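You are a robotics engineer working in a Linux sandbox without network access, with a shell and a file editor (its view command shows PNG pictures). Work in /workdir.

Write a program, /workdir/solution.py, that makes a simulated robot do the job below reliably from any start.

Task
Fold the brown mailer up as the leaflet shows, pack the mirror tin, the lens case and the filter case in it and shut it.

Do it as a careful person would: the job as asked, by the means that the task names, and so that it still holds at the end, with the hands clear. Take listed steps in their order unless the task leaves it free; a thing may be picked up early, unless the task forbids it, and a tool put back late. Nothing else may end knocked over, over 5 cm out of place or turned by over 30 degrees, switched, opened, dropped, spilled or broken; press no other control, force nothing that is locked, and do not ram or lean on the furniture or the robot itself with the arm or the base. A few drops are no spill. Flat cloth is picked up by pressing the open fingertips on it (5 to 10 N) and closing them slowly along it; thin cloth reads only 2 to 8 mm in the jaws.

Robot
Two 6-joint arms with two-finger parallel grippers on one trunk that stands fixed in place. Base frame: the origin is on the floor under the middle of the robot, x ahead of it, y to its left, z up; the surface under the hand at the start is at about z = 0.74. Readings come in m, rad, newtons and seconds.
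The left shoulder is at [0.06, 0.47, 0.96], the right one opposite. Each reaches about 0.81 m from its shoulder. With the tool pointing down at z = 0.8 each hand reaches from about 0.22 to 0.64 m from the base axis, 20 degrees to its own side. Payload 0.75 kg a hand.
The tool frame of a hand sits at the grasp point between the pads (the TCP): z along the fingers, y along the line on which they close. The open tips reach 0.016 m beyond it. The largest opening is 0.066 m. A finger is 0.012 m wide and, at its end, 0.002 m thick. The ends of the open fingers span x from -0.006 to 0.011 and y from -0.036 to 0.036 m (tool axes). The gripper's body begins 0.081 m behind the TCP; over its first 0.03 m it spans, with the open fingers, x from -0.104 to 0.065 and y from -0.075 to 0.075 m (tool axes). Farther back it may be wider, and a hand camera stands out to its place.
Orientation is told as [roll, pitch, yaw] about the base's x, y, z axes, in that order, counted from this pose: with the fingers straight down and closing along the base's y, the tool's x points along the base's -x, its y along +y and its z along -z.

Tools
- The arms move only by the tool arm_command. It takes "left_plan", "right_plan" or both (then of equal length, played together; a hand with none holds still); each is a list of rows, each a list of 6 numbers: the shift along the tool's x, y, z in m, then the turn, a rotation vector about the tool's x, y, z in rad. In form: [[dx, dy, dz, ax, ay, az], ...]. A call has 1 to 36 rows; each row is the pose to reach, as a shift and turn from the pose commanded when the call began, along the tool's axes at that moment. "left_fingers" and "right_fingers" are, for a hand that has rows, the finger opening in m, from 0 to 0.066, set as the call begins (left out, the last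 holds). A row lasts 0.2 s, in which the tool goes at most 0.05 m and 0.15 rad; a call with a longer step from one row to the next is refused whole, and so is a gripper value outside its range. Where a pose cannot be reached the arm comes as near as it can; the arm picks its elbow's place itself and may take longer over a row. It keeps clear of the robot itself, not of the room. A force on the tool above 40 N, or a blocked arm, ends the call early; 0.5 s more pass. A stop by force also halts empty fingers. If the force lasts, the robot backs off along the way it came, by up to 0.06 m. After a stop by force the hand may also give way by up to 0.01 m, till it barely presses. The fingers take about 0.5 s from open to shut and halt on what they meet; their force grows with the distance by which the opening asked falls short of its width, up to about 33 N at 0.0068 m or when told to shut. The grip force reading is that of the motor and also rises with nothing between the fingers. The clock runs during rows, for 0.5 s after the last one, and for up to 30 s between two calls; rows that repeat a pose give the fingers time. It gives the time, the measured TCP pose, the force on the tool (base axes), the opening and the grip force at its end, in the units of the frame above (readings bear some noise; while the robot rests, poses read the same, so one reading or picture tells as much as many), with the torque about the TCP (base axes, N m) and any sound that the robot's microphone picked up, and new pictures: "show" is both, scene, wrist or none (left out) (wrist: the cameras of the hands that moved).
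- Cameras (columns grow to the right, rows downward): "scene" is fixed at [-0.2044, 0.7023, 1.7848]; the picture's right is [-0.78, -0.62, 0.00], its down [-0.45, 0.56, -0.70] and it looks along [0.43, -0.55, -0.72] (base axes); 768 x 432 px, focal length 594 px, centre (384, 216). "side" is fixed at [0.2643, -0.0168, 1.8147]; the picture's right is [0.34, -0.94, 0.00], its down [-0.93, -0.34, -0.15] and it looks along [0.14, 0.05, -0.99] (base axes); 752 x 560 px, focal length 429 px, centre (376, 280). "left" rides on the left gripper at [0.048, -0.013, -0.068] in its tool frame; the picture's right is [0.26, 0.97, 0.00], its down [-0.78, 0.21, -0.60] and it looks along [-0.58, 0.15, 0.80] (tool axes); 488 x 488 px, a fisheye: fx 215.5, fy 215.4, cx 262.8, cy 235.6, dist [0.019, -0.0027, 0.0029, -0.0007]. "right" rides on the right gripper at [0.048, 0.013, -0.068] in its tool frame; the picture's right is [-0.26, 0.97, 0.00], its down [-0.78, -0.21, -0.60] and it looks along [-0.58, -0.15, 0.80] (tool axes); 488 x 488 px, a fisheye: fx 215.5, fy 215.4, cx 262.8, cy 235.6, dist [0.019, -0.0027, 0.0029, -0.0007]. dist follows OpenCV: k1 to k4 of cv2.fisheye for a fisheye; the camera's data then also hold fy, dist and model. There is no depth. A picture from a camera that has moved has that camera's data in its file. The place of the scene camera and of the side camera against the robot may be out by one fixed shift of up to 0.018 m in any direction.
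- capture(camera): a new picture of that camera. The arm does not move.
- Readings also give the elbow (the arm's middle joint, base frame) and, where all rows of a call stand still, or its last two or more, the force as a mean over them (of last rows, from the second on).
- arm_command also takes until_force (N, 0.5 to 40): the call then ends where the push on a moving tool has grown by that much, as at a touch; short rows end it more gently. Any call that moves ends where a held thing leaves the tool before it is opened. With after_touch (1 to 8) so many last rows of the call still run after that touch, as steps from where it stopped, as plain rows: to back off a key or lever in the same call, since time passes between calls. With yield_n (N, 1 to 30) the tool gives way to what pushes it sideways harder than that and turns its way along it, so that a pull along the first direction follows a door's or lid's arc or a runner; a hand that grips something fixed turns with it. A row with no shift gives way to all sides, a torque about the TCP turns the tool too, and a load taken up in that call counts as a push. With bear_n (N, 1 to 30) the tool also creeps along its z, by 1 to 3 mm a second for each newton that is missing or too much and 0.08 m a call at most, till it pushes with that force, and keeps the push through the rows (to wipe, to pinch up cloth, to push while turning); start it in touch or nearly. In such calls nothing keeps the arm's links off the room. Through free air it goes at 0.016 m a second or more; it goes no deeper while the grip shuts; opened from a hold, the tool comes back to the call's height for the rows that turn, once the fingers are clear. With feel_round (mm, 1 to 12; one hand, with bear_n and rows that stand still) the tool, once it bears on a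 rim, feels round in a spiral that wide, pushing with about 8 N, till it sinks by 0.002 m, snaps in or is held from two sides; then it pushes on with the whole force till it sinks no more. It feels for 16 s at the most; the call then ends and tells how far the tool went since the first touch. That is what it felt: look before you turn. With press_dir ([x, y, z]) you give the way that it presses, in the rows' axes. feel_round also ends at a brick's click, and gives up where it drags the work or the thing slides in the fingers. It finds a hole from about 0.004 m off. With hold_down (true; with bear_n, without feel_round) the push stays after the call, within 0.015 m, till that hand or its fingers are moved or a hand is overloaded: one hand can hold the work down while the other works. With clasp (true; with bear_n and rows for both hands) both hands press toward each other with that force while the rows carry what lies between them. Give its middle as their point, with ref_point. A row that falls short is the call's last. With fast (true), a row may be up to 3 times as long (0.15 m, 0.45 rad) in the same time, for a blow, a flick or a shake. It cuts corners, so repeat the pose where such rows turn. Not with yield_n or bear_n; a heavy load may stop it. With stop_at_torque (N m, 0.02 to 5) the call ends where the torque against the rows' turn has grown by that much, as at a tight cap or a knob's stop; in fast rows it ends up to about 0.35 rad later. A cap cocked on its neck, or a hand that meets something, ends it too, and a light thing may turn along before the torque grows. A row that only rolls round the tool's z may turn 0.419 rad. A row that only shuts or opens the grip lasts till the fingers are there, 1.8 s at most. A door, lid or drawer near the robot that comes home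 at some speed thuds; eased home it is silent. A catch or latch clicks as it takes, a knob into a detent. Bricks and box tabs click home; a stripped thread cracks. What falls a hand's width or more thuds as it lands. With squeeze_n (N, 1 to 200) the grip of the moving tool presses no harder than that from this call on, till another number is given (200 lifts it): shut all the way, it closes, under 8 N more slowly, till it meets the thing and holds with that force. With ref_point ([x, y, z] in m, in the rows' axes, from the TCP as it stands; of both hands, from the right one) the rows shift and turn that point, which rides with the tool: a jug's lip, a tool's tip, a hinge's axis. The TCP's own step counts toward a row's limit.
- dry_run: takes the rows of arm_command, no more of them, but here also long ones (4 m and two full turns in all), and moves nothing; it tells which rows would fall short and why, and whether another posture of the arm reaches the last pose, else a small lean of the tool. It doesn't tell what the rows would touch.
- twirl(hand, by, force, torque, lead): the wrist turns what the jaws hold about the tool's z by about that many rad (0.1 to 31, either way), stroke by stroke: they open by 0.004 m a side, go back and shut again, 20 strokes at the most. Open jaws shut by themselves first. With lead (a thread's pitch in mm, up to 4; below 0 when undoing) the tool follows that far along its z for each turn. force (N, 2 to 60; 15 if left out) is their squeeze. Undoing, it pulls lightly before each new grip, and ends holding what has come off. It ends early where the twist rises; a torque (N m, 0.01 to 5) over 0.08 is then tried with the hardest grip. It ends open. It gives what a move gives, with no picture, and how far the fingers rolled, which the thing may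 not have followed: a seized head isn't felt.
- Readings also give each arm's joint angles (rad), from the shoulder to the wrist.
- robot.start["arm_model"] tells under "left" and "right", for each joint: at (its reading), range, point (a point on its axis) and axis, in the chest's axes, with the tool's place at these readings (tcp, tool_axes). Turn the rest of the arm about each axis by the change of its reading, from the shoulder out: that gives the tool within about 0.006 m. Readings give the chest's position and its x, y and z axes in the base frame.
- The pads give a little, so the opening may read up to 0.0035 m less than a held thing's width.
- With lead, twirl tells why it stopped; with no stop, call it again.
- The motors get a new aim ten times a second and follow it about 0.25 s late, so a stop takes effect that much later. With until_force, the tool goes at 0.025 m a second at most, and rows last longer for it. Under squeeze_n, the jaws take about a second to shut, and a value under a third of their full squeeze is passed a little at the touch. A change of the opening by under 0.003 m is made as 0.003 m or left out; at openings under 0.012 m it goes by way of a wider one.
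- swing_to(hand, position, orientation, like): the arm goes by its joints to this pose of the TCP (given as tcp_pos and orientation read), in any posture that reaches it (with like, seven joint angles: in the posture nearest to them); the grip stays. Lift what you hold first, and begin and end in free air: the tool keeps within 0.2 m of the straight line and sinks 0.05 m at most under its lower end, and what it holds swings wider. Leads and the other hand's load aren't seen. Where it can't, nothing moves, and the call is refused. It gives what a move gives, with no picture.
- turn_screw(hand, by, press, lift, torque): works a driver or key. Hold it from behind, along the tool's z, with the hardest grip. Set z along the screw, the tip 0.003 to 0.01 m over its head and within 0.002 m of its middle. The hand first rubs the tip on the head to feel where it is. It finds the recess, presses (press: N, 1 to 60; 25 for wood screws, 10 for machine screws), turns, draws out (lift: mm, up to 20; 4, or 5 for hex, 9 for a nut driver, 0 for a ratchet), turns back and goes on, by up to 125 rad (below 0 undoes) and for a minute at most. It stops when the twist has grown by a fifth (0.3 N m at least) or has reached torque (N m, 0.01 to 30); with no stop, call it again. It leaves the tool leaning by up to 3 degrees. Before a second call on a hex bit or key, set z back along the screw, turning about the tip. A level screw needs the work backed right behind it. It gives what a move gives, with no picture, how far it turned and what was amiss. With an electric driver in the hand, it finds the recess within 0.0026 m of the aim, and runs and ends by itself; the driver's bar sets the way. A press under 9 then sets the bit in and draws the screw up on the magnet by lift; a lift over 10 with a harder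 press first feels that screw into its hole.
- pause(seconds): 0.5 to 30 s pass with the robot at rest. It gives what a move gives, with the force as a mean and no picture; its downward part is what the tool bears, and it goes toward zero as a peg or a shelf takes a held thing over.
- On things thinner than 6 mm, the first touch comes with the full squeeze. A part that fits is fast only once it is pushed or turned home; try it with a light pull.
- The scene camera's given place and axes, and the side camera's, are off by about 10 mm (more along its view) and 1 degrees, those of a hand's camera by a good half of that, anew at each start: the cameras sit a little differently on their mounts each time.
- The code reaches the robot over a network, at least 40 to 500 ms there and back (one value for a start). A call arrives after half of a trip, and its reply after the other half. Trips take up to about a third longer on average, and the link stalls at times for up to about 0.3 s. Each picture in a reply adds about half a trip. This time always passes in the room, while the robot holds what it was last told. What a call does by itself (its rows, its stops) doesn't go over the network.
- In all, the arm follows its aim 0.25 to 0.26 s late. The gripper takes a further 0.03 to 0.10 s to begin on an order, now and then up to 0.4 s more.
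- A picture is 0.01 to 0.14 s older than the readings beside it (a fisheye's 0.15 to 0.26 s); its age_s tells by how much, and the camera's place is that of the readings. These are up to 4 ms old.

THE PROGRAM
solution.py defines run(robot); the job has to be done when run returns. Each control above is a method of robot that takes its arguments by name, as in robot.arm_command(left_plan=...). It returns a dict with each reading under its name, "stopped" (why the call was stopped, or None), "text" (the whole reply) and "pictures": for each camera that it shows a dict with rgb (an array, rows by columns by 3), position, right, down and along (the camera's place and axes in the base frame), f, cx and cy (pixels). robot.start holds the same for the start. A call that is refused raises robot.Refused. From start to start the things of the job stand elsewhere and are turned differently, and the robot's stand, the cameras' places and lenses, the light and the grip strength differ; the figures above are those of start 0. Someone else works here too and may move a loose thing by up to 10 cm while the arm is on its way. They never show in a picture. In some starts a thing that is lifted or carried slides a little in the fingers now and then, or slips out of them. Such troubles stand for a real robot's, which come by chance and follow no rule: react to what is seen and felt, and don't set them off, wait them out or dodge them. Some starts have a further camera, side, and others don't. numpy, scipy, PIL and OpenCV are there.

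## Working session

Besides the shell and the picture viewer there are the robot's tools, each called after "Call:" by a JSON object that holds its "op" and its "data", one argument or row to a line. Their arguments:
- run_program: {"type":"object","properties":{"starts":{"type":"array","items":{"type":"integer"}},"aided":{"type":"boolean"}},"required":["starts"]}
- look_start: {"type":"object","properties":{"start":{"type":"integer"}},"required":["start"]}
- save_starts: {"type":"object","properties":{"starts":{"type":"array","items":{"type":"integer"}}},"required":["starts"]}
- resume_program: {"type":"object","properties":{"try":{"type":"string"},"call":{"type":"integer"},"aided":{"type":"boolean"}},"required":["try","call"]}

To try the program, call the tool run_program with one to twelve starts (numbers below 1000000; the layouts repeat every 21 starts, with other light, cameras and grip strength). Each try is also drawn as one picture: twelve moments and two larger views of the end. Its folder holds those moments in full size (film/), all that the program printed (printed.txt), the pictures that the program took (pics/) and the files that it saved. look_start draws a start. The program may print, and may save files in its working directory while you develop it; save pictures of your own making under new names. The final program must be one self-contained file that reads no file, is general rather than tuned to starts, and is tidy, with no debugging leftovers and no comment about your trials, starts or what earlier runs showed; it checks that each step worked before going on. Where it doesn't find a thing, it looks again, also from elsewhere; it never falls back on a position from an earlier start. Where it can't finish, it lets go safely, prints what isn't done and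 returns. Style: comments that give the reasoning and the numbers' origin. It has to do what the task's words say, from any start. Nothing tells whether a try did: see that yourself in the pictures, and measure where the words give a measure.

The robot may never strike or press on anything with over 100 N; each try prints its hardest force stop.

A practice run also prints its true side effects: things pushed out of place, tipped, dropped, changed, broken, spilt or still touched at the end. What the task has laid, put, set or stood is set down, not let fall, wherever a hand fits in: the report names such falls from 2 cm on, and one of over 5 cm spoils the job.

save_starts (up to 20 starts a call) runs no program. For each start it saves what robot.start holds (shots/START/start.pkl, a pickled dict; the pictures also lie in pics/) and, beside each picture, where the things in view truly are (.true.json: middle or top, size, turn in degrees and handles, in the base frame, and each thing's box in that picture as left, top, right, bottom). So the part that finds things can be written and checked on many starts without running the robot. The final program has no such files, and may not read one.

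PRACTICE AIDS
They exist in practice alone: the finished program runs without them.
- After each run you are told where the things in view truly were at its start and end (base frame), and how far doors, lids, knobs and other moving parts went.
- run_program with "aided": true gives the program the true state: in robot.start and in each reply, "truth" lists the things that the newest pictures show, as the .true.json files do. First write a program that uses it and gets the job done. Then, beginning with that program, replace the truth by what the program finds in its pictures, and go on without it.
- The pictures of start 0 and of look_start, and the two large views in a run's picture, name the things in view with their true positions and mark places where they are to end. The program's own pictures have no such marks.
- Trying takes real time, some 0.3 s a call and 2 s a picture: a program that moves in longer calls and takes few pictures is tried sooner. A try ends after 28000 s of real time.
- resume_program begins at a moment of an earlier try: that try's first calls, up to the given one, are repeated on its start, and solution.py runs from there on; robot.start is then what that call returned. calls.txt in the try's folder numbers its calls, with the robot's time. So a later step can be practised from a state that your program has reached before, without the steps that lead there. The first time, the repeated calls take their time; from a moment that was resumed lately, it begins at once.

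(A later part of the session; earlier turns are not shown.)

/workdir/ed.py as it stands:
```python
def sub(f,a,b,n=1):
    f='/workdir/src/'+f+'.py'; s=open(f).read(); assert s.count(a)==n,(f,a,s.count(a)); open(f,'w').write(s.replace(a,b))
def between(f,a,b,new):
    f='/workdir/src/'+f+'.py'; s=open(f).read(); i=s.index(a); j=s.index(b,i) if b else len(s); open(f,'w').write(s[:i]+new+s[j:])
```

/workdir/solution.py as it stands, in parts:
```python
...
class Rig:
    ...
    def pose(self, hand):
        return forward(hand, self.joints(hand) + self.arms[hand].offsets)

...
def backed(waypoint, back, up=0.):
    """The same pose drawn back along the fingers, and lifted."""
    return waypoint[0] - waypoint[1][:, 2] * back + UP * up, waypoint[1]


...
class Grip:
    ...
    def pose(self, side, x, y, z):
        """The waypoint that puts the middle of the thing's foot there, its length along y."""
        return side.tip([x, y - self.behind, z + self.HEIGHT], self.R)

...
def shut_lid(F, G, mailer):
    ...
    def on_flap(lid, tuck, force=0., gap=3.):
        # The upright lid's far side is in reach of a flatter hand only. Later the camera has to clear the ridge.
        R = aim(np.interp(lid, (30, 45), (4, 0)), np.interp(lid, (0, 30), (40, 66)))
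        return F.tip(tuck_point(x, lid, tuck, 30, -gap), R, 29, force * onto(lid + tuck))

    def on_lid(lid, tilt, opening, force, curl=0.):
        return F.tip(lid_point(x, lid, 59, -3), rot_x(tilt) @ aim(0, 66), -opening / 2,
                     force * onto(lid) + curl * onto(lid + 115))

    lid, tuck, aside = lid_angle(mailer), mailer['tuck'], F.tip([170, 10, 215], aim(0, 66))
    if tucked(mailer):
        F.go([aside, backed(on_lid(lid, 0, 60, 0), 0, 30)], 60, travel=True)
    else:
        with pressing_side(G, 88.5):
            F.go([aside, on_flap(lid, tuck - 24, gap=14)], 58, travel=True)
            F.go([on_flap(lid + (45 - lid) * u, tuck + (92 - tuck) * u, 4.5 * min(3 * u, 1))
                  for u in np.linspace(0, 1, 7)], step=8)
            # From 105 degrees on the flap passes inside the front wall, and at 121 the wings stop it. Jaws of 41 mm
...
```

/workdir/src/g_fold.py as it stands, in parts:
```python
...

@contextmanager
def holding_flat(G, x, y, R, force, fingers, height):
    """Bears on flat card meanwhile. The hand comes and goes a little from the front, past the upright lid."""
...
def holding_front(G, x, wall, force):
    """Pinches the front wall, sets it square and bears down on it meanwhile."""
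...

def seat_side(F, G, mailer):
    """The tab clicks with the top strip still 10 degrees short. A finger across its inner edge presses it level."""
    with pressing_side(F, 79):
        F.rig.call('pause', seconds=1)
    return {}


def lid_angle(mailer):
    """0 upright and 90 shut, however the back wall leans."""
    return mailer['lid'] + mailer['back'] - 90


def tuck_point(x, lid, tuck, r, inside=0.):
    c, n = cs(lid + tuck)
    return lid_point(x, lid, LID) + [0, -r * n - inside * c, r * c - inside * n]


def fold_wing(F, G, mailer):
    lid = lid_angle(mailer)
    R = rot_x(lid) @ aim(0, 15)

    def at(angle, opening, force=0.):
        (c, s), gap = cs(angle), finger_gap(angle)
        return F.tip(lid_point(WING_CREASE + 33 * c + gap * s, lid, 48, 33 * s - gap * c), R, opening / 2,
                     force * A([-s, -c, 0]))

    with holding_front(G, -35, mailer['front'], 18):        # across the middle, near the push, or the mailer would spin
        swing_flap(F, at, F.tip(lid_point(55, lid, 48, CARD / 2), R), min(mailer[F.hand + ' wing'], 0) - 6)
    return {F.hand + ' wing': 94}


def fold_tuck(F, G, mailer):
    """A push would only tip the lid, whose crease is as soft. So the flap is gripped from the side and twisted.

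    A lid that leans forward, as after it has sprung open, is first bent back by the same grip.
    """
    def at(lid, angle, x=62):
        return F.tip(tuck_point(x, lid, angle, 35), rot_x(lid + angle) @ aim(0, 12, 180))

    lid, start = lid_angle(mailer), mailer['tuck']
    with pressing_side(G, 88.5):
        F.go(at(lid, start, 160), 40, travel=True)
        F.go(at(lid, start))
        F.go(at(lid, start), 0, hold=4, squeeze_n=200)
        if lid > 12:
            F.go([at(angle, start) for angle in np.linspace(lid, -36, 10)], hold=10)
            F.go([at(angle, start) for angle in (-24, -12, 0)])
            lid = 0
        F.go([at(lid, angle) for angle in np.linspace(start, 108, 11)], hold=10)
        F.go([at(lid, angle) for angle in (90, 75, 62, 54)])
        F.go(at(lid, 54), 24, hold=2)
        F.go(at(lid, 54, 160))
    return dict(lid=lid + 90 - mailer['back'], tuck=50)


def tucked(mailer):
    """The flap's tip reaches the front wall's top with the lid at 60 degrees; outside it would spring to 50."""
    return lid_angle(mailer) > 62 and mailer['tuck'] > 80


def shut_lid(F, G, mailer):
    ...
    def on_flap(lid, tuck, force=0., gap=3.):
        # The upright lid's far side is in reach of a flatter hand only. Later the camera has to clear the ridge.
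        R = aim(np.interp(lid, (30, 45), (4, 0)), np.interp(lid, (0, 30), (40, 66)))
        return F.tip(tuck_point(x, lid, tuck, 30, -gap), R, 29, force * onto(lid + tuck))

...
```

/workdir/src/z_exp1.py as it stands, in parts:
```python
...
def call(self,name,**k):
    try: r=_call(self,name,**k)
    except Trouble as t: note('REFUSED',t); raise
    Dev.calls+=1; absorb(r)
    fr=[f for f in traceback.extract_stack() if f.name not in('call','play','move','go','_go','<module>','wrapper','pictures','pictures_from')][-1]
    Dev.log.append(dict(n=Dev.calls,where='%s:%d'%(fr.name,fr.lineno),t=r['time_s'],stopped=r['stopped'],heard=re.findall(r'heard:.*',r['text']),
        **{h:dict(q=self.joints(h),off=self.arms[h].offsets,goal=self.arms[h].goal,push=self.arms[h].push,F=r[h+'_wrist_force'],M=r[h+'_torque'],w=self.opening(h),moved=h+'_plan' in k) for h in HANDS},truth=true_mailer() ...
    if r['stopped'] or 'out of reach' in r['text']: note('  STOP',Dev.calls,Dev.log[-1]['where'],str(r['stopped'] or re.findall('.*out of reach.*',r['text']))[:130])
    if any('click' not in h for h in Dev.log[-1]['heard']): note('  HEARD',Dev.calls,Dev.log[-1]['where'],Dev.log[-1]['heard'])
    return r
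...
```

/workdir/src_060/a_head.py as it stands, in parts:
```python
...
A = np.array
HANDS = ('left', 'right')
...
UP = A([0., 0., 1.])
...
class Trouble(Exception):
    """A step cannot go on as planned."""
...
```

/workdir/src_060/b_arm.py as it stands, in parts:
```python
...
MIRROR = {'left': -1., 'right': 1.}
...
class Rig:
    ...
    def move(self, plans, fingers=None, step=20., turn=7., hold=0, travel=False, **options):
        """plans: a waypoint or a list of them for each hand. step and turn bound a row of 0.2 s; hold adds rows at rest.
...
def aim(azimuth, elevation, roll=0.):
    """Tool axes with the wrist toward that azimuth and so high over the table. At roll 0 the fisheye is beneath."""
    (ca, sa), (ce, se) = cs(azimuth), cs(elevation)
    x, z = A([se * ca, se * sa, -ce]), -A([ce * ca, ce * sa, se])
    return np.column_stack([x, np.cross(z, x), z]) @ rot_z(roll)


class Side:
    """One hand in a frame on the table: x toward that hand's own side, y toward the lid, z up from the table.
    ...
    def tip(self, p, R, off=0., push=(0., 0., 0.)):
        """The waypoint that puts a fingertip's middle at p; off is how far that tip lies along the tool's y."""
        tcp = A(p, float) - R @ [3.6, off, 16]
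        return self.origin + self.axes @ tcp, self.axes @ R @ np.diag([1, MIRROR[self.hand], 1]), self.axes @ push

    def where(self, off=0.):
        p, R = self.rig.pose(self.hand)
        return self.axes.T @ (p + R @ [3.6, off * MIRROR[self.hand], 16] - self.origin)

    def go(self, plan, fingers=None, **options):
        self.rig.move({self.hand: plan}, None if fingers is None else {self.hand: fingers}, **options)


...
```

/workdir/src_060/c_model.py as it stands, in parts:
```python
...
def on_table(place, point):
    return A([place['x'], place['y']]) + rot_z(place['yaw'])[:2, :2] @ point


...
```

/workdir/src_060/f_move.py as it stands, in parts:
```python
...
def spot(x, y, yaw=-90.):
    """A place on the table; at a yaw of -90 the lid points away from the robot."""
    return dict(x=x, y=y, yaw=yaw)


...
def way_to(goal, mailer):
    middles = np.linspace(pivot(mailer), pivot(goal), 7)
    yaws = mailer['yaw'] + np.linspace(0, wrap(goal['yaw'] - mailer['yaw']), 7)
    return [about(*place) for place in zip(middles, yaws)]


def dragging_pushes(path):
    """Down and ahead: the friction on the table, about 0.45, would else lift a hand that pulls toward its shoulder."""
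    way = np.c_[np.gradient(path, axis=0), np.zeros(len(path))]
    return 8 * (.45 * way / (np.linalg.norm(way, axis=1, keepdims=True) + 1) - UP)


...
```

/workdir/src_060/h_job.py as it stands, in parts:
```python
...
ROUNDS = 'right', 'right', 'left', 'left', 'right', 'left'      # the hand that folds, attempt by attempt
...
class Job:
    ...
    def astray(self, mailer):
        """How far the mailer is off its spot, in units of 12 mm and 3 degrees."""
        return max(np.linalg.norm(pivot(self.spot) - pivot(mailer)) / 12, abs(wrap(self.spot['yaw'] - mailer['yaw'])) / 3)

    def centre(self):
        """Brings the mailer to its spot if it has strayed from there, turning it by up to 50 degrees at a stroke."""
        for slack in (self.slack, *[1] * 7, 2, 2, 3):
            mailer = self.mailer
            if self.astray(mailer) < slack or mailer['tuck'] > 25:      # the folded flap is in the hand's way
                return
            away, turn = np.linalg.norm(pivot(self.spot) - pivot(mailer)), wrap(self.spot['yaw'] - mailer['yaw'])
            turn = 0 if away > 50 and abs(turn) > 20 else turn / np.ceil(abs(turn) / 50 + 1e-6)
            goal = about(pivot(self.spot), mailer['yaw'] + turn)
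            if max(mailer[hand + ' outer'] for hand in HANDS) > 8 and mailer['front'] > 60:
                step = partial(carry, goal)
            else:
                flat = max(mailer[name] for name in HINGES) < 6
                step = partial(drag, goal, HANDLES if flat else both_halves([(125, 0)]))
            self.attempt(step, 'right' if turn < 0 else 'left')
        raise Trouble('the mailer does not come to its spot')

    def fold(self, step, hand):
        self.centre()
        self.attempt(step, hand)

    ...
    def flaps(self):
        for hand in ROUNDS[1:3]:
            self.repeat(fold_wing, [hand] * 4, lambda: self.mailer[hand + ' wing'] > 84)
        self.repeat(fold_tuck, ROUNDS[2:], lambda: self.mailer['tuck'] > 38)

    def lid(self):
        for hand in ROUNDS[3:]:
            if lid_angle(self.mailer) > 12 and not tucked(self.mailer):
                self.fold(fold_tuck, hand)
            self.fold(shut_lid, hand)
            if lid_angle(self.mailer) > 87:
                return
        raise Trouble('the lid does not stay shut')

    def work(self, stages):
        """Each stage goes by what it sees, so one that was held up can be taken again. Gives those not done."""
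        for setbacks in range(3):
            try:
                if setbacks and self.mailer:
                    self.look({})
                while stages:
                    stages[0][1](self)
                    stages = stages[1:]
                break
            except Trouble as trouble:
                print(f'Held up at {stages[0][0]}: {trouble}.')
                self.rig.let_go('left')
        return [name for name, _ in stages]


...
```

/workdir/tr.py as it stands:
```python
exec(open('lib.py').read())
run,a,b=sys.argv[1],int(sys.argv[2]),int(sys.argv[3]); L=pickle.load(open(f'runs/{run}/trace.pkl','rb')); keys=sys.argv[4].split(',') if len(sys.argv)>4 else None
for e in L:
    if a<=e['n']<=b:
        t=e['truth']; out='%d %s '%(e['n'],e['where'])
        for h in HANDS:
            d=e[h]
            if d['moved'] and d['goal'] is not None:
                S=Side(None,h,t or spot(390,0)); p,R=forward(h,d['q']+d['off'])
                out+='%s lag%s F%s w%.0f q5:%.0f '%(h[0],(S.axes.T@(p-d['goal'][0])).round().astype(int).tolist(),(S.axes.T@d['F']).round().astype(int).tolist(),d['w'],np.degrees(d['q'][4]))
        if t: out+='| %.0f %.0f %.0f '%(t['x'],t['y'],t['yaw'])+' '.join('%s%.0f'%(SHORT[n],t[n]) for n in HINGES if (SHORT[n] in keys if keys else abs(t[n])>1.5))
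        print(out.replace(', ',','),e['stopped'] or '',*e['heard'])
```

```bash
cd /workdir && python3 - <<'E'
from ed import *
between('g_fold','@contextmanager\ndef pressing_side','def seat_side','''ON_SIDE = aim(3, 24)        # from outside and low, which leaves the lid its way


@contextmanager
def pressing_side(G, x):
    """Bears on a side wall's top strip meanwhile. Some 4 mm too far in, the finger would be in a wing's way."""
    def at(x, z, force=0.):
        return G.tip([x, -12, z], ON_SIDE, 0, -force * UP)

    G.go(at(140, 100), 0, travel=True)
    G.go([at(x, 76), at(x, 65.5), at(x, 65.5, 23)], step=12, hold=1)
    if abs(G.where()[0] - x) > 2:       # the push has taken it aside, and will do so again
        lifted, x = at(x, 68), 2 * x - G.where()[0]
        G.go([lifted, at(x, 76), at(x, 65.5), at(x, 65.5, 23)], step=12, hold=1)
    yield
    G.go([at(x, 66), at(96, 78), at(170, 100)])


def slide(goal, F, G, mailer):
    """Once the tuck flap overhangs the front wall, a hand bears on each side wall and both take the mailer along."""
    def at(hand, place, x, z, push=(0., 0., 0.)):
        return *Side(F.rig, hand, spot(*on_table(place, (x * MIRROR[hand], -12)))).tip([0, 0, z], ON_SIDE)[:2], A(push)

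    places, plans = way_to(goal, mailer), {}
    for hand in HANDS:
        pushes = dragging_pushes(A([on_table(place, (89 * MIRROR[hand], -12)) for place in places]))
        plans[hand] = ([at(hand, mailer, 89, z) for z in (76, 65.5)] + [at(hand, mailer, 89, 65.5, -8 * UP)] * 2
                       + [at(hand, place, 89, 65.5, push) for place, push in zip(places, pushes)]
                       + [at(hand, goal, x, z) for x, z in ((89, 66), (96, 78), (170, 100))])
    F.rig.move({hand: at(hand, mailer, 140, 100) for hand in HANDS}, dict.fromkeys(HANDS, 0), travel=True)
    F.rig.move(plans, step=12)
    return goal


''')
sub('g_fold','pressing_side(G, 88.5)','pressing_side(G, 89)',2)
sub('g_fold','tuck_point(x, lid, tuck, 30, -gap)','tuck_point(x, lid, tuck, 33, -gap)')
sub('g_fold','''    with holding_front(G, -35, mailer['front'], 18):        # across the middle, near the push, or the mailer would spin
''','''    # The holder reaches across the middle, near the push, or the mailer would spin; a folded tuck flap bars that way.
    with pressing_side(G, 89) if mailer['tuck'] > 25 else holding_front(G, -35, mailer['front'], 18):
''')
sub('h_job','''            mailer = self.mailer
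            if self.astray(mailer) < slack or mailer['tuck'] > 25:      # the folded flap is in the hand's way
                return
''','''            mailer, overhung = self.mailer, self.mailer['tuck'] > 25
            if self.astray(mailer) < (3 if overhung else slack):
                return
''')
sub('h_job','''            if max(mailer[hand + ' outer'] for hand in HANDS) > 8 and mailer['front'] > 60:
''','''            if overhung:
                step = partial(slide, goal)
            elif max(mailer[hand + ' outer'] for hand in HANDS) > 8 and mailer['front'] > 60:
''')
between('h_job','    def lid(self):','    def work(','''    def lid(self):
        for hand in ROUNDS[2:]:
            if not tucked(self.mailer):
                if lid_angle(self.mailer) > 12:
                    self.fold(fold_tuck, hand)
                self.flaps()
            self.fold(shut_lid, hand)
            if lid_angle(self.mailer) > 87:
                return
        raise Trouble('the lid does not stay shut')

''')
E
cat > hook.py <<'E'
_att=Job.attempt
def attempt(self,step,hand):
    _att(self,step,hand)
    if step is shut_lid: raise SystemExit
def work(self,stages):
    try: [f(self) for _,f in stages]
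    except SystemExit: pass
    return []
Job.attempt=attempt; Job.work=work
E
python3 x4.py shut_lid seat_side; python3 build.py exp1 060_start27:519 060_start21:515; grep -n "follow_mailer" -B2 -A48 src/e_fit.py | sed -n 1,90p
```

```text
seat_side spare reach 90 wrist 47 limit 18 []
shut_lid spare reach 1 wrist 20 limit 5 []
shut_lid spare reach 50 wrist 20 limit 17 []
shut_lid spare reach 59 wrist 37 limit 21 []
98-
99-
100:def follow_mailer(views, before, changes, far=False):
101-    """The mailer after a step that was to make these changes, and the share of its outline that lies on edges.
102-
103-    First its silhouette is moved till it covers the most card, then its outline is fitted. far searches the table.
104-    """
105-    expected, loose = dict(before, **changes), {'front', 'back', 'lid', 'tuck'} | set(changes) & set(HINGES)
106-    cards = []
107-    for view in views:
108-        warm, _, light = np.moveaxis(view.maps, -1, 0)
109-        # What is dark and not warm may be a finger in front of the card, so it counts for nothing.
110-        cards.append(np.clip((warm - WARM) / .05, -1. * (light > DARK + .35), 1) * (light > 2 * DARK))
111-
112-    def merit(state):
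113-        """In pixels. A crease leaves its expected angle only for more than the model's faults could gain."""
114-        doubt = sum(min(abs(state[name] - expected[name]), 40) * 3 if name in loose else 200 * (state[name] != expected[name])
115-                    for name in HINGES)
116-        return sum(card[footprint(state, view.project, card.shape) > 0].sum() for view, card in zip(views, cards)) - doubt
117-
118-    def moved(state, **shifts):
119-        return dict(state, **{name: state[name] + shift for name, shift in shifts.items()})
120-
121-    def climb(state, steps, names):
122-        best = merit(state)
123-        for step in steps:
124-            last = None
125-            while best != last:
126-                last = best
127-                for name, sign in product(names, (1, -1)):
128-                    trial = moved(state, **{name: sign * step / (2 if name == 'yaw' else 1)})
129-                    best, state = max((best, state), (merit(trial), trial), key=lambda pair: pair[0])
130-        return state
131-
132-    def settle(state):
133-        for options in [[side_wall(hand, angles) for angles in (HALF_UP, SPRUNG, LOCKED)] for hand in HANDS] + [
134-                [{name: angle} for angle in range(-20, 101, 12)] for name in HINGES]:
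135-            state = max([state] + [dict(state, **option) for option in options], key=merit)
136-        # An outer wall stands only if the inner one is hooked over the ears.
137-        held = {name: angle for hand in HANDS if state[hand + ' outer'] > 75 for name, angle in side_wall(hand, LOCKED).items()}
138-        spreads = {name: 5 if name in loose or state[name] != expected[name] else 1 for name in HINGES if name not in held}
139-        state = climb(dict(state, **held), (6, 2), [*PLACE, *(name for name in spreads if spreads[name] > 1)])
140-        state, _, share = fit_mailer(views, state, dict(spreads, x=6, y=6, yaw=3), (1.5, .4), (8, 5, 3, 3))
141-        return state, share
142-
143-    guesses = [expected, before]
144-    if far:
145-        shifts = product(range(-120, 121, 40), range(-160, 161, 40), range(-60, 61, 20))
146-        guesses = sorted((moved(guess, x=x, y=y, yaw=yaw) for (x, y, yaw), guess in product(shifts, guesses)), key=merit)[-8:]
147-    guesses = sorted((climb(guess, (24, 10, 4), PLACE) for guess in guesses), key=merit)
148-    return max(map(settle, guesses[-3 if far else -1:]), key=lambda found: found[1])
```

Call:
{"op": "resume_program", "data": {
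  "try": "060_start27",
  "call": 519,
  "aided": true
}}

```text
start 27: the program ran to its end; ended at 1164 s after 21 calls; force stops 0; side effects: none; picture: runs/067_start27/film.png
truly, at the start (base frame, m): brown mailer middle [0.312, 0.051, 0.741], turned -112.0 degrees; mirror tin middle [0.268, 0.269, 0.748], turned -87.0 degrees; brown mailer inside top [0.316, 0.049, 0.743], turned -112.0 degrees; lens case middle [0.328, 0.388, 0.748], turned 98.0 degrees; filter case middle [0.384, -0.217, 0.748], turned 38.0 degrees; brown mailer left inner wall middle [0.383, 0.223, 0.741], turned to -0.0 degrees (shut 90.0, open 0.0); brown mailer right outer wall middle [0.266, -0.063, 0.741], turned to -0.0 degrees (shut 90.0, open 0.0); brown mailer right wall top middle [0.254, -0.093, 0.741], turned to -0.0 degrees (shut 90.0, open 0.0); brown mailer right back ear middle [0.343, -0.083, 0.741], turned to 0.0 degrees (shut 90.0, open 0.0); brown mailer right inner wall middle [0.242, -0.122, 0.741], turned to -0.0 degrees (shut 90.0, open 0.0); brown mailer right front ear middle [0.196, -0.024, 0.741], turned to -0.0 degrees (shut 90.0, open 0.0); brown mailer left wall top middle [0.371, 0.194, 0.741], turned to -0.0 degrees (shut 90.0, open 0.0); brown mailer back wall middle [0.387, 0.02, 0.741], turned to -0.0 degrees (shut 90.0, open 0.0); brown mailer right lid wing middle [0.421, -0.105, 0.741], turned to 0.0 degrees (shut 90.0, open 0.0); brown mailer front wall middle [0.238, 0.081, 0.741], turned to 0.0 degrees (shut 90.0, open 0.0); brown mailer left outer wall middle [0.359, 0.164, 0.741], turned to -0.0 degrees (shut 90.0, open 0.0)
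truly, at the end (base frame, m): brown mailer right wall top middle [0.4, -0.105, 0.799], turned to 94.4 degrees (shut 90.0, open 0.0); brown mailer left wall top middle [0.398, 0.075, 0.799], turned to 93.0 degrees (shut 90.0, open 0.0); brown mailer right outer wall middle [0.4, -0.109, 0.771], turned to 89.5 degrees (shut 90.0, open 0.0); brown mailer right lid wing middle [0.401, -0.096, 0.776], turned to 93.6 degrees (shut 90.0, open 0.0); brown mailer right inner wall middle [0.4, -0.101, 0.771], turned to 84.9 degrees (shut 90.0, open 0.0); brown mailer left outer wall middle [0.398, 0.078, 0.771], turned to 89.5 degrees (shut 90.0, open 0.0); brown mailer left lid wing middle [0.399, 0.066, 0.776], turned to 92.4 degrees (shut 90.0, open 0.0); brown mailer left inner wall middle [0.398, 0.071, 0.771], turned to 86.2 degrees (shut 90.0, open 0.0); brown mailer lid middle [0.399, -0.015, 0.797], turned to 91.5 degrees (shut 90.0, open 0.0); brown mailer back wall middle [0.45, -0.014, 0.771], turned to 91.2 degrees (shut 90.0, open 0.0); brown mailer front wall middle [0.347, -0.016, 0.77], turned to 89.3 degrees (shut 90.0, open 0.0); leaflet middle [0.741, 0.027, 0.873], turned -95.0 degrees
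truly, parts that move: brown mailer left inner wall turns from 90 (shut) to 0 (open) degrees: -0 at the start, -0 to 86.2 on the way, 86.2 at the end; brown mailer right outer wall turns from 90 (shut) to 0 (open) degrees: -0 at the start, -0 to 89.6 on the way, 89.5 at the end; brown mailer right wall top turns from 90 (shut) to 0 (open) degrees: -0 at the start, -0 to 95.3 on the way, 94.4 at the end; brown mailer right back ear turns from 90 (shut) to 0 (open) degrees: 0 at the start, 0 to 0 on the way, 0 at the end; brown mailer right inner wall turns from 90 (shut) to 0 (open) degrees: -0 at the start, -0 to 85 on the way, 84.9 at the end; brown mailer right front ear turns from 90 (shut) to 0 (open) degrees: -0 at the start, -0 to -0 on the way, -0 at the end; brown mailer left wall top turns from 90 (shut) to 0 (open) degrees: -0 at the start, -0 to 93.3 on the way, 93 at the end; brown mailer back wall turns from 90 (shut) to 0 (open) degrees: -0 at the start, -0 to 91.3 on the way, 91.2 at the end
left [] 1163.0
```

Call:
{"op": "resume_program", "data": {
  "try": "060_start21",
  "call": 515,
  "aided": true
}}

```text
start 21: the program ran to its end; ended at 1185 s after 15 calls; force stops 0; side effects: none; picture: runs/068_start21/film.png
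truly, at the start (base frame, m): brown mailer middle [0.479, -0.033, 0.741], turned 115.0 degrees; mirror tin middle [0.416, 0.387, 0.748], turned -90.0 degrees; brown mailer inside top [0.475, -0.035, 0.743], turned 115.0 degrees; lens case middle [0.579, 0.35, 0.748], turned -40.0 degrees; filter case middle [0.321, -0.344, 0.748], turned 132.0 degrees; brown mailer right inner wall middle [0.401, 0.136, 0.741], turned to -0.0 degrees (shut 90.0, open 0.0); brown mailer right wall top middle [0.414, 0.108, 0.741], turned to -0.0 degrees (shut 90.0, open 0.0); brown mailer lid middle [0.334, -0.1, 0.741], turned to -0.0 degrees (shut 90.0, open 0.0); brown mailer left lid wing middle [0.376, -0.193, 0.741], turned to 0.0 degrees (shut 90.0, open 0.0); brown mailer tuck flap middle [0.265, -0.131, 0.741], turned to -0.0 degrees (shut 90.0, open 0.0); brown mailer right front ear middle [0.504, 0.102, 0.741], turned to -0.0 degrees (shut 90.0, open 0.0); brown mailer right outer wall middle [0.428, 0.078, 0.741], turned to -0.0 degrees (shut 90.0, open 0.0); brown mailer back wall middle [0.405, -0.067, 0.741], turned to -0.0 degrees (shut 90.0, open 0.0); brown mailer left back ear middle [0.454, -0.168, 0.741], turned to 0.0 degrees (shut 90.0, open 0.0); brown mailer right lid wing middle [0.291, -0.006, 0.741], turned to 0.0 degrees (shut 90.0, open 0.0); brown mailer right back ear middle [0.36, 0.036, 0.741], turned to 0.0 degrees (shut 90.0, open 0.0)
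truly, at the end (base frame, m): brown mailer left wall top middle [0.398, 0.088, 0.799], turned to 92.2 degrees (shut 90.0, open 0.0); brown mailer right wall top middle [0.381, -0.092, 0.799], turned to 94.9 degrees (shut 90.0, open 0.0); brown mailer left outer wall middle [0.398, 0.091, 0.771], turned to 89.5 degrees (shut 90.0, open 0.0); brown mailer right outer wall middle [0.381, -0.095, 0.771], turned to 89.5 degrees (shut 90.0, open 0.0); brown mailer left lid wing middle [0.398, 0.078, 0.776], turned to 93.9 degrees (shut 90.0, open 0.0); brown mailer left inner wall middle [0.397, 0.084, 0.771], turned to 87.1 degrees (shut 90.0, open 0.0); brown mailer right lid wing middle [0.383, -0.083, 0.776], turned to 93.7 degrees (shut 90.0, open 0.0); brown mailer right inner wall middle [0.381, -0.088, 0.771], turned to 84.4 degrees (shut 90.0, open 0.0); brown mailer lid middle [0.39, -0.002, 0.797], turned to 91.5 degrees (shut 90.0, open 0.0); brown mailer back wall middle [0.44, -0.007, 0.771], turned to 91.2 degrees (shut 90.0, open 0.0); brown mailer front wall middle [0.338, 0.003, 0.77], turned to 89.3 degrees (shut 90.0, open 0.0); leaflet middle [0.818, -0.073, 0.873], turned -90.0 degrees; acetone dropper middle [0.315, -0.602, 0.785], turned -90.0 degrees
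truly, parts that move: brown mailer right inner wall turns from 90 (shut) to 0 (open) degrees: -0 at the start, -0 to 84.4 on the way, 84.4 at the end; brown mailer right wall top turns from 90 (shut) to 0 (open) degrees: -0 at the start, -0 to 95 on the way, 94.9 at the end; brown mailer lid turns from 90 (shut) to 0 (open) degrees: -0 at the start, -0 to 91.5 on the way, 91.5 at the end; brown mailer left lid wing turns from 90 (shut) to 0 (open) degrees: 0 at the start, 0 to 93.9 on the way, 93.9 at the end; brown mailer tuck flap turns from 90 (shut) to 0 (open) degrees: -0 at the start, -0 to 122.3 on the way, 88 at the end; brown mailer right front ear turns from 90 (shut) to 0 (open) degrees: -0 at the start, -0 to 89.5 on the way, 89.5 at the end; brown mailer right outer wall turns from 90 (shut) to 0 (open) degrees: -0 at the start, -0 to 89.6 on the way, 89.5 at the end; brown mailer back wall turns from 90 (shut) to 0 (open) degrees: -0 at the start, -0 to 91.3 on the way, 91.2 at the end
left [] 1184.1
```

```bash
cd /workdir; python3 x7.py 067_start27 068_start21; python3 tr.py 067_start27 520 523 l,t;  python3 tr.py 068_start21 516 519 l,t; cat runs/06[78]*/log.txt
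```

```text
067_start27
  --
   523 l lid 2 tuck 45 | front r 24 gap 26 | rear s 133 gap 59 | tilt -0 w 58 box 0 0 0 lag [0, -2, -1] 
   524 l lid 44 tuck 93 | front r 32 gap 1 | rear s 59 gap 9 | tilt -0 w 58 box 0 0 0 lag [2, 2, 0] 
   525 l lid 45 tuck 105 | front r 33 gap 2 | rear s 57 gap 1 | tilt -2 w 49 box 1 0 0 lag [2, 2, -1] 
   526 l lid 50 tuck 118 | front r 30 gap 2 | rear s 60 gap 1 | tilt 5 w 40 box 1 0 0 lag [1, 1, 2] STOP
   527 l lid 49 tuck 120 | front r 29 gap 2 | rear s 61 gap 2 | tilt 6 w 39 box 1 0 -1 lag [0, 1, 3] 
   528 l lid 62 tuck 124 | front r 32 gap 2 | rear s 59 gap 3 | tilt 22 w 39 box 1 0 -1 lag [0, 4, 7] 
   529 l lid 67 tuck 105 | front r 28 gap 3 | rear s 57 gap 1 | tilt 14 w 49 box 1 0 -1 lag [2, 4, 1] 
   530 l lid 76 tuck 102 | front r 16 gap 14 | rear s 54 gap 2 | tilt 6 w 60 box 1 0 -1 lag [2, 3, -4] 
   532 l lid 93 tuck 88 | front r -4 gap 14 | rear s 54 gap 2 | tilt -0 w 59 box -3 -1 -1 lag [1, 1, -2] 
   533 l lid 93 tuck 88 | front r -97 gap -4 | rear s 33 gap 94 | tilt 0 w 60 box -3 -1 -1 lag [-3, 1, 1] 
068_start21
  --
   518 l lid 2 tuck 48 | front r 23 gap 26 | rear s 132 gap 58 | tilt -0 w 58 box 0 0 0 lag [2, -1, -1] 
   519 l lid 46 tuck 92 | front r 26 gap 4 | rear s 61 gap 14 | tilt 0 w 58 box 0 0 0 lag [1, 3, 4] 
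   520 l lid 49 tuck 104 | front r 26 gap 3 | rear s 59 gap 5 | tilt -2 w 49 box 0 0 0 lag [1, 1, 1] 
   521 l lid 50 tuck 119 | front r 30 gap 4 | rear s 60 gap 2 | tilt 6 w 41 box 1 0 0 lag [1, 1, 2] 
   522 l lid 66 tuck 122 | front r 31 gap 3 | rear s 57 gap 2 | tilt 22 w 42 box 1 0 0 lag [1, 4, 2] 
   523 l lid 69 tuck 105 | front r 26 gap 5 | rear s 56 gap 2 | tilt 14 w 51 box 1 0 0 lag [2, 4, 0] 
   524 l lid 77 tuck 101 | front r 14 gap 17 | rear s 57 gap 3 | tilt 6 w 60 box 1 0 0 lag [3, 2, -3] 
   526 l lid 93 tuck 88 | front r -6 gap 16 | rear s 56 gap 4 | tilt 0 w 59 box -3 -1 0 lag [1, 0, 1] 
   527 l lid 93 tuck 88 | front r -95 gap -1 | rear s 35 gap 92 | tilt -0 w 60 box -3 -1 0 lag [0, 0, 0] 
520 pressing_side:1320 r lag[0,1,-2] F[0,2,2] w0 q5:59 | 403 -7 -89 l2 t45 
521 pressing_side:1321 r lag[-4,-2,-1] F[-3,-2,22] w0 q5:56 | 403 -8 -89 l2 t45 
522 pressing_side:1324 r lag[-1,1,1] F[0,0,21] w0 q5:56 | 403 -13 -88 l2 t45 
523 shut_lid:1428 l lag[0,-2,-1] F[4,-5,-1] w58 q5:57 | 402 -14 -88 l2 t45 
516 pressing_side:1320 r lag[0,1,1] F[0,1,1] w0 q5:56 | 392 -1 -95 l2 t48 
517 pressing_side:1321 r lag[0,-1,-2] F[1,-3,22] w0 q5:54 | 392 0 -95 l2 t48 
518 shut_lid:1428 l lag[2,-1,-1] F[4,-5,0] w58 q5:63 | 392 -1 -95 l2 t48 
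519 shut_lid:1429 l lag[1,3,4] F[-6,2,2] w58 q5:56 | 392 -1 -95 l45 t92 
  STOP 526 shut_lid:1434 stopped in row 3 (left hand): the held thing left the tool; the commanded pose is now the measured one
540 1163s shut_lid l 399 -15 -89 f89 b91 l92 t88 lfe89 lbe89 lw92 lo90 lt93 li86 rfe89 rbe89 rw94 ro90 rt94 ri85 | -3 1 -1 l-5 lw+12 rt-4 ri+5
530 1184s shut_lid l 389 -2 -95 f89 b91 l92 t88 lfe89 lbe89 lw94 lo90 lt92 li87 rfe90 rbe89 rw94 ro90 rt95 ri84 | 2 -8 -1 l-4 rt-5 ri+6
```

```bash
cd /workdir && python3 - <<'E'
from ed import *
between('g_fold','    lid, tuck, aside = lid_angle(mailer), mailer',None,'''    def lower(angles, tilt, opening, force, curl=0.):
        plan = [on_lid(lid, min(lid - 46, tilt), opening, force, curl) for lid in angles]
        F.go(plan, opening, step=6, turn=4, hold=2)
        if F.rig.pose(F.hand)[0][2] > plan[-1][0][2] + 11:      # twice the usual lag: a wing or the flap is on a wall
            raise Trouble('the lid has met something')

    lid, tuck, aside = lid_angle(mailer), mailer['tuck'], F.tip([170, 10, 215], aim(0, 66))
    if tucked(mailer):
        F.go([aside, backed(on_lid(lid, 0, 60, 0), 0, 30)], 60, travel=True)
    else:
        with pressing_side(G, 89):
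            F.go([aside, on_flap(lid, tuck - 24, gap=14)], 58, travel=True)
            F.go([on_flap(lid + (45 - lid) * u, tuck + (92 - tuck) * u, 4.5 * min(3 * u, 1))
                  for u in np.linspace(0, 1, 7)], step=8)
            # From 105 degrees on the flap passes inside the front wall, and at 121 the wings stop it. Jaws of 42 mm
            # hold it at 117, with the front tip 28 mm from the crease and so still above the wall at the end.
            lower([48], -2, 49, 2, 5.5)
            lower([52], 6, 42, 3.5, 5.5)
            lower([58, 64, 69, 72], 22, 42, 5, 5.5)
            lower([73], 14, 50, 4, 1)
            lower([77], 6, 60, 4)
    F.go([on_lid(lid, 0, 60, force) for lid, force in ((81, 4), (87, 5), (92, 10))], step=6, hold=8)
    F.go([on_lid(90, 0, 60, 0), backed(on_lid(90, 0, 60, 0), 0, 70), F.tip([120, -20, 150], aim(0, 60))])
    return dict(lid=90, tuck=89, back=90)
''')
sub('h_job','lid_angle(self.mailer) > 87:','lid_angle(self.mailer) > 84:      # seen against the walls\' top edges, it reads up to 5 low')
sub('g_fold','if abs(G.where()[0] - x) > 2:  ','if abs(G.where()[0] - x) > 2.5:')
E
sed -i "s/if f.name not in('call','play','move','go','_go',/if f.name not in('call','play','move','go','lower',/" src/z_exp1.py; rm -f hook.py; python3 x4.py shut_lid; python3 build.py exp1; grep -c . solution.py; grep -h -E "TROUBLE" runs/05[89]*/log.txt runs/060*/log.txt | sed 's/TROUBLE [0-9]*//' | sort | uniq -c | sort -rn | head -20; free -m
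```

```text
shut_lid spare reach 1 wrist 20 limit 5 []
shut_lid spare reach 50 wrist 20 limit 17 []
shut_lid spare reach 59 wrist 37 limit 21 []
1630
     29    a hand did not get to its place ['shut_lid', '__enter__', 'pressing_side']
     11    a pose is out of the left reach ['carry', '__enter__', 'holding_front']
      6    a hand did not get to its place ['fold_tuck', 'go', 'move']
      6    a hand did not get to its place ['fold_tuck', '__enter__', 'pressing_side']
      5    the filter case lies out of reach ['park', '__enter__', 'carrying']
      5    a hand did not get to its place ['shut_lid', 'go', 'move']
      3    the filter case is not in the fingers ['park', '__enter__', 'carrying']
      3    a pose is out of the left reach ['shut_lid', 'go', 'move']
      2    the filter case is not in the fingers ['put_in', '__enter__', 'carrying']
      2    a pose is out of the right reach ['shut_lid', 'go', 'move']
      1    the mirror tin is not in the fingers ['put_in', 'check']
      1    the mirror tin is not in the fingers ['park', '__enter__', 'carrying']
      1    a hand met too much force ['shut_lid', 'go', 'move']
      1    a hand met too much force ['roll_side', 'go', 'move']
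      1    a hand met too much force ['fold_back', '__enter__', 'holding_flat']
      1    a hand did not get to its place ['park', 'set_down', 'go']
               total        used        free      shared  buff/cache   available
Mem:            3984         380        3462          13         389        3604
Swap:              0           0           0
```

Call:
{"op": "run_program", "data": {
  "starts": [22,23,24,26,30,31,32,35,36,40],
  "aided": true
}}

```text
start 22: the program ran to its end; ended at 1183 s after 540 calls; force stops 0; side effects: none; picture: runs/069_start22/film.png
truly, at the start (base frame, m): brown mailer middle [0.326, 0.106, 0.741], turned -130.0 degrees; mirror tin middle [0.317, 0.327, 0.748], turned 178.0 degrees; brown mailer inside top [0.329, 0.103, 0.743], turned -130.0 degrees; lens case middle [0.363, 0.402, 0.748], turned -169.0 degrees; filter case middle [0.468, -0.187, 0.748], turned 139.0 degrees; brown mailer right back ear middle [0.315, -0.031, 0.741], turned to 0.0 degrees (shut 90.0, open 0.0); brown mailer right lid wing middle [0.382, -0.076, 0.741], turned to 0.0 degrees (shut 90.0, open 0.0); brown mailer back wall middle [0.388, 0.054, 0.741], turned to -0.0 degrees (shut 90.0, open 0.0); brown mailer lid middle [0.448, 0.003, 0.741], turned to -0.0 degrees (shut 90.0, open 0.0); brown mailer right outer wall middle [0.247, 0.011, 0.741], turned to -0.0 degrees (shut 90.0, open 0.0); brown mailer left inner wall middle [0.445, 0.249, 0.741], turned to -0.0 degrees (shut 90.0, open 0.0); brown mailer left front ear middle [0.337, 0.242, 0.741], turned to -0.0 degrees (shut 90.0, open 0.0); brown mailer right wall top middle [0.227, -0.013, 0.741], turned to -0.0 degrees (shut 90.0, open 0.0); brown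 mailer left wall top middle [0.425, 0.224, 0.741], turned to -0.0 degrees (shut 90.0, open 0.0); brown mailer right inner wall middle [0.206, -0.037, 0.741], turned to -0.0 degrees (shut 90.0, open 0.0); brown mailer tuck flap middle [0.506, -0.045, 0.741], turned to -0.0 degrees (shut 90.0, open 0.0)
truly, at the end (base frame, m): brown mailer left wall top middle [0.416, 0.092, 0.799], turned to 92.6 degrees (shut 90.0, open 0.0); brown mailer right wall top middle [0.398, -0.088, 0.799], turned to 93.9 degrees (shut 90.0, open 0.0); brown mailer left outer wall middle [0.417, 0.095, 0.771], turned to 89.5 degrees (shut 90.0, open 0.0); brown mailer left lid wing middle [0.417, 0.082, 0.776], turned to 93.7 degrees (shut 90.0, open 0.0); brown mailer left inner wall middle [0.416, 0.088, 0.771], turned to 86.7 degrees (shut 90.0, open 0.0); brown mailer right outer wall middle [0.398, -0.091, 0.771], turned to 89.6 degrees (shut 90.0, open 0.0); brown mailer right lid wing middle [0.4, -0.078, 0.776], turned to 93.7 degrees (shut 90.0, open 0.0); brown mailer right inner wall middle [0.398, -0.084, 0.771], turned to 85.3 degrees (shut 90.0, open 0.0); brown mailer lid middle [0.408, 0.002, 0.797], turned to 91.5 degrees (shut 90.0, open 0.0); brown mailer front wall middle [0.356, 0.007, 0.77], turned to 89.2 degrees (shut 90.0, open 0.0); brown mailer tuck flap middle [0.359, 0.007, 0.769], turned to 88.0 degrees (shut 90.0, open 0.0); brown mailer back wall middle [0.458, -0.003, 0.771], turned to 91.2 degrees (shut 90.0, open 0.0); leaflet middle [0.751, 0.024, 0.873], turned -84.0 degrees; lens tissue pack middle [0.355, -0.573, 0.771], turned -90.0 degrees; acetone dropper middle [0.265, -0.552, 0.785], turned -90.0 degrees
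truly, parts that move: brown mailer right back ear turns from 90 (shut) to 0 (open) degrees: 0 at the start, -12.4 to 172 on the way, 89.5 at the end; brown mailer right lid wing turns from 90 (shut) to 0 (open) degrees: 0 at the start, -18.8 to 172 on the way, 93.7 at the end; brown mailer back wall turns from 90 (shut) to 0 (open) degrees: -0 at the start, -0 to 91.3 on the way, 91.2 at the end; brown mailer lid turns from 90 (shut) to 0 (open) degrees: -0 at the start, -32.9 to 91.5 on the way, 91.5 at the end; brown mailer right outer wall turns from 90 (shut) to 0 (open) degrees: -0 at the start, -0.1 to 90.5 on the way, 89.6 at the end; brown mailer left inner wall turns from 90 (shut) to 0 (open) degrees: -0 at the start, -0 to 108.7 on the way, 86.7 at the end; brown mailer left front ear turns from 90 (shut) to 0 (open) degrees: -0 at the start, -45 to 172 on the way, 89.4 at the end; brown mailer right wall top turns from 90 (shut) to 0 (open) degrees: -0 at the start, -0.6 to 98.8 on the way, 93.9 at the end
left [] 1182.5

start 23: the program ran to its end; ended at 1146 s after 509 calls; force stops 0; side effects: none; picture: runs/069_start23/film.png
truly, at the start (base frame, m): brown mailer middle [0.407, 0.029, 0.741], turned -135.0 degrees; mirror tin middle [0.465, 0.251, 0.748], turned -93.0 degrees; brown mailer inside top [0.409, 0.026, 0.743], turned -135.0 degrees; lens case middle [0.392, 0.385, 0.748], turned -44.0 degrees; filter case middle [0.41, -0.237, 0.748], turned 112.0 degrees; brown mailer left front ear middle [0.43, 0.165, 0.741], turned to -0.0 degrees (shut 90.0, open 0.0); brown mailer right wall top middle [0.297, -0.081, 0.741], turned to -0.0 degrees (shut 90.0, open 0.0); brown mailer right outer wall middle [0.32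, -0.058, 0.741], turned to -0.0 degrees (shut 90.0, open 0.0); brown mailer right inner wall middle [0.275, -0.103, 0.741], turned to 0.0 degrees (shut 90.0, open 0.0); brown mailer right front ear middle [0.271, 0.005, 0.741], turned to -0.0 degrees (shut 90.0, open 0.0); brown mailer right back ear middle [0.383, -0.106, 0.741], turned to 0.0 degrees (shut 90.0, open 0.0); brown mailer left wall top middle [0.516, 0.139, 0.741], turned to -0.0 degrees (shut 90.0, open 0.0); brown mailer left outer wall middle [0.493, 0.116, 0.741], turned to -0.0 degrees (shut 90.0, open 0.0); brown mailer left inner wall middle [0.538, 0.161, 0.741], turned to -0.0 degrees (shut 90.0, open 0.0); brown mailer front wall middle [0.35, 0.086, 0.741], turned to 0.0 degrees (shut 90.0, open 0.0); brown mailer back wall middle [0.464, -0.028, 0.741], turned to -0.0 degrees (shut 90.0, open 0.0)
truly, at the end (base frame, m): brown mailer right wall top middle [0.389, -0.09, 0.8], turned to 86.1 degrees (shut 90.0, open 0.0); brown mailer left wall top middle [0.389, 0.091, 0.799], turned to 92.2 degrees (shut 90.0, open 0.0); brown mailer right outer wall middle [0.388, -0.093, 0.771], turned to 89.5 degrees (shut 90.0, open 0.0); brown mailer right inner wall middle [0.389, -0.086, 0.772], turned to 93.2 degrees (shut 90.0, open 0.0); brown mailer left outer wall middle [0.389, 0.094, 0.771], turned to 89.5 degrees (shut 90.0, open 0.0); brown mailer left lid wing middle [0.39, 0.081, 0.776], turned to 93.9 degrees (shut 90.0, open 0.0); brown mailer left inner wall middle [0.389, 0.087, 0.771], turned to 87.1 degrees (shut 90.0, open 0.0); brown mailer lid middle [0.389, 0.001, 0.797], turned to 91.5 degrees (shut 90.0, open 0.0); brown mailer back wall middle [0.44, 0.0, 0.771], turned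 to 91.2 degrees (shut 90.0, open 0.0); brown mailer tuck flap middle [0.34, 0.001, 0.769], turned to 88.0 degrees (shut 90.0, open 0.0); brown mailer front wall middle [0.337, 0.001, 0.77], turned to 89.3 degrees (shut 90.0, open 0.0); leaflet middle [0.813, -0.071, 0.873], turned -89.0 degrees; acetone dropper middle [0.315, -0.602, 0.785], turned -90.0 degrees
truly, parts that move: brown mailer left front ear turns from 90 (shut) to 0 (open) degrees: -0 at the start, -46.6 to 172 on the way, 89.4 at the end; brown mailer right wall top turns from 90 (shut) to 0 (open) degrees: -0 at the start, -0.1 to 99.1 on the way, 86.1 at the end; brown mailer right outer wall turns from 90 (shut) to 0 (open) degrees: -0 at the start, -0 to 90.5 on the way, 89.5 at the end; brown mailer right inner wall turns from 90 (shut) to 0 (open) degrees: 0 at the start, 0 to 108.9 on the way, 93.2 at the end; brown mailer right front ear turns from 90 (shut) to 0 (open) degrees: -0 at the start, -46.6 to 172 on the way, 89.4 at the end; brown mailer right back ear turns from 90 (shut) to 0 (open) degrees: 0 at the start, -10.7 to 172 on the way, 89.4 at the end; brown mailer left wall top turns from 90 (shut) to 0 (open) degrees: -0 at the start, -0.1 to 99.7 on the way, 92.2 at the end; brown mailer left outer wall turns from 90 (shut) to 0 (open) degrees: -0 at the start, -0.2 to 90.5 on the way, 89.5 at the end
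left [] 1144.5

start 24: the program ran to its end; ended at 1376 s after 551 calls; force stops 0; side effects: none; picture: runs/069_start24/film.png
truly, at the start (base frame, m): brown mailer middle [0.482, 0.209, 0.741], turned 110.0 degrees; mirror tin middle [0.28, 0.343, 0.748], turned -66.0 degrees; brown mailer inside top [0.478, 0.208, 0.743], turned 110.0 degrees; lens case middle [0.316, 0.469, 0.748], turned -122.0 degrees; filter case middle [0.332, -0.181, 0.748], turned 97.0 degrees; brown mailer left lid wing middle [0.366, 0.058, 0.741], turned to 0.0 degrees (shut 90.0, open 0.0); brown mailer tuck flap middle [0.261, 0.13, 0.741], turned to -0.0 degrees (shut 90.0, open 0.0); brown mailer lid middle [0.332, 0.155, 0.741], turned to -0.0 degrees (shut 90.0, open 0.0); brown mailer left back ear middle [0.446, 0.076, 0.741], turned to 0.0 degrees (shut 90.0, open 0.0); brown mailer back wall middle [0.406, 0.182, 0.741], turned to -0.0 degrees (shut 90.0, open 0.0); brown mailer right inner wall middle [0.419, 0.384, 0.741], turned to -0.0 degrees (shut 90.0, open 0.0); brown mailer right lid wing middle [0.297, 0.252, 0.741], turned to 0.0 degrees (shut 90.0, open 0.0); brown mailer right wall top middle [0.429, 0.355, 0.741], turned to -0.0 degrees (shut 90.0, open 0.0); brown mailer right back ear middle [0.369, 0.288, 0.741], turned to 0.0 degrees (shut 90.0, open 0.0); brown mailer right outer wall middle [0.44, 0.324, 0.741], turned to -0.0 degrees (shut 90.0, open 0.0); brown mailer left outer wall middle [0.523, 0.094, 0.741], turned to -0.0 degrees (shut 90.0, open 0.0)
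truly, at the end (base frame, m): brown mailer middle [0.387, -0.01, 0.741], turned -94.0 degrees; brown mailer right wall top middle [0.38, -0.1, 0.799], turned to 94.8 degrees (shut 90.0, open 0.0); brown mailer left wall top middle [0.393, 0.08, 0.799], turned to 92.4 degrees (shut 90.0, open 0.0); brown mailer right outer wall middle [0.38, -0.103, 0.771], turned to 89.5 degrees (shut 90.0, open 0.0); brown mailer left outer wall middle [0.393, 0.084, 0.771], turned to 89.5 degrees (shut 90.0, open 0.0); brown mailer right lid wing middle [0.382, -0.09, 0.776], turned to 94.5 degrees (shut 90.0, open 0.0); brown mailer right inner wall middle [0.38, -0.096, 0.771], turned to 84.4 degrees (shut 90.0, open 0.0); brown mailer left lid wing middle [0.393, 0.071, 0.776], turned to 93.9 degrees (shut 90.0, open 0.0); brown mailer left inner wall middle [0.393, 0.077, 0.771], turned to 86.9 degrees (shut 90.0, open 0.0); brown mailer lid middle [0.387, -0.01, 0.797], turned to 91.5 degrees (shut 90.0, open 0.0); brown mailer back wall middle [0.437, -0.013, 0.771], turned to 91.2 degrees (shut 90.0, open 0.0); brown mailer front wall middle [0.335, -0.006, 0.77], turned to 89.2 degrees (shut 90.0, open 0.0); leaflet middle [0.755, -0.03, 0.873], turned -93.0 degrees; acetone dropper middle [0.265, -0.552, 0.785], turned -90.0 degrees; lens tissue pack middle [0.355, -0.573, 0.771], turned -90.0 degrees
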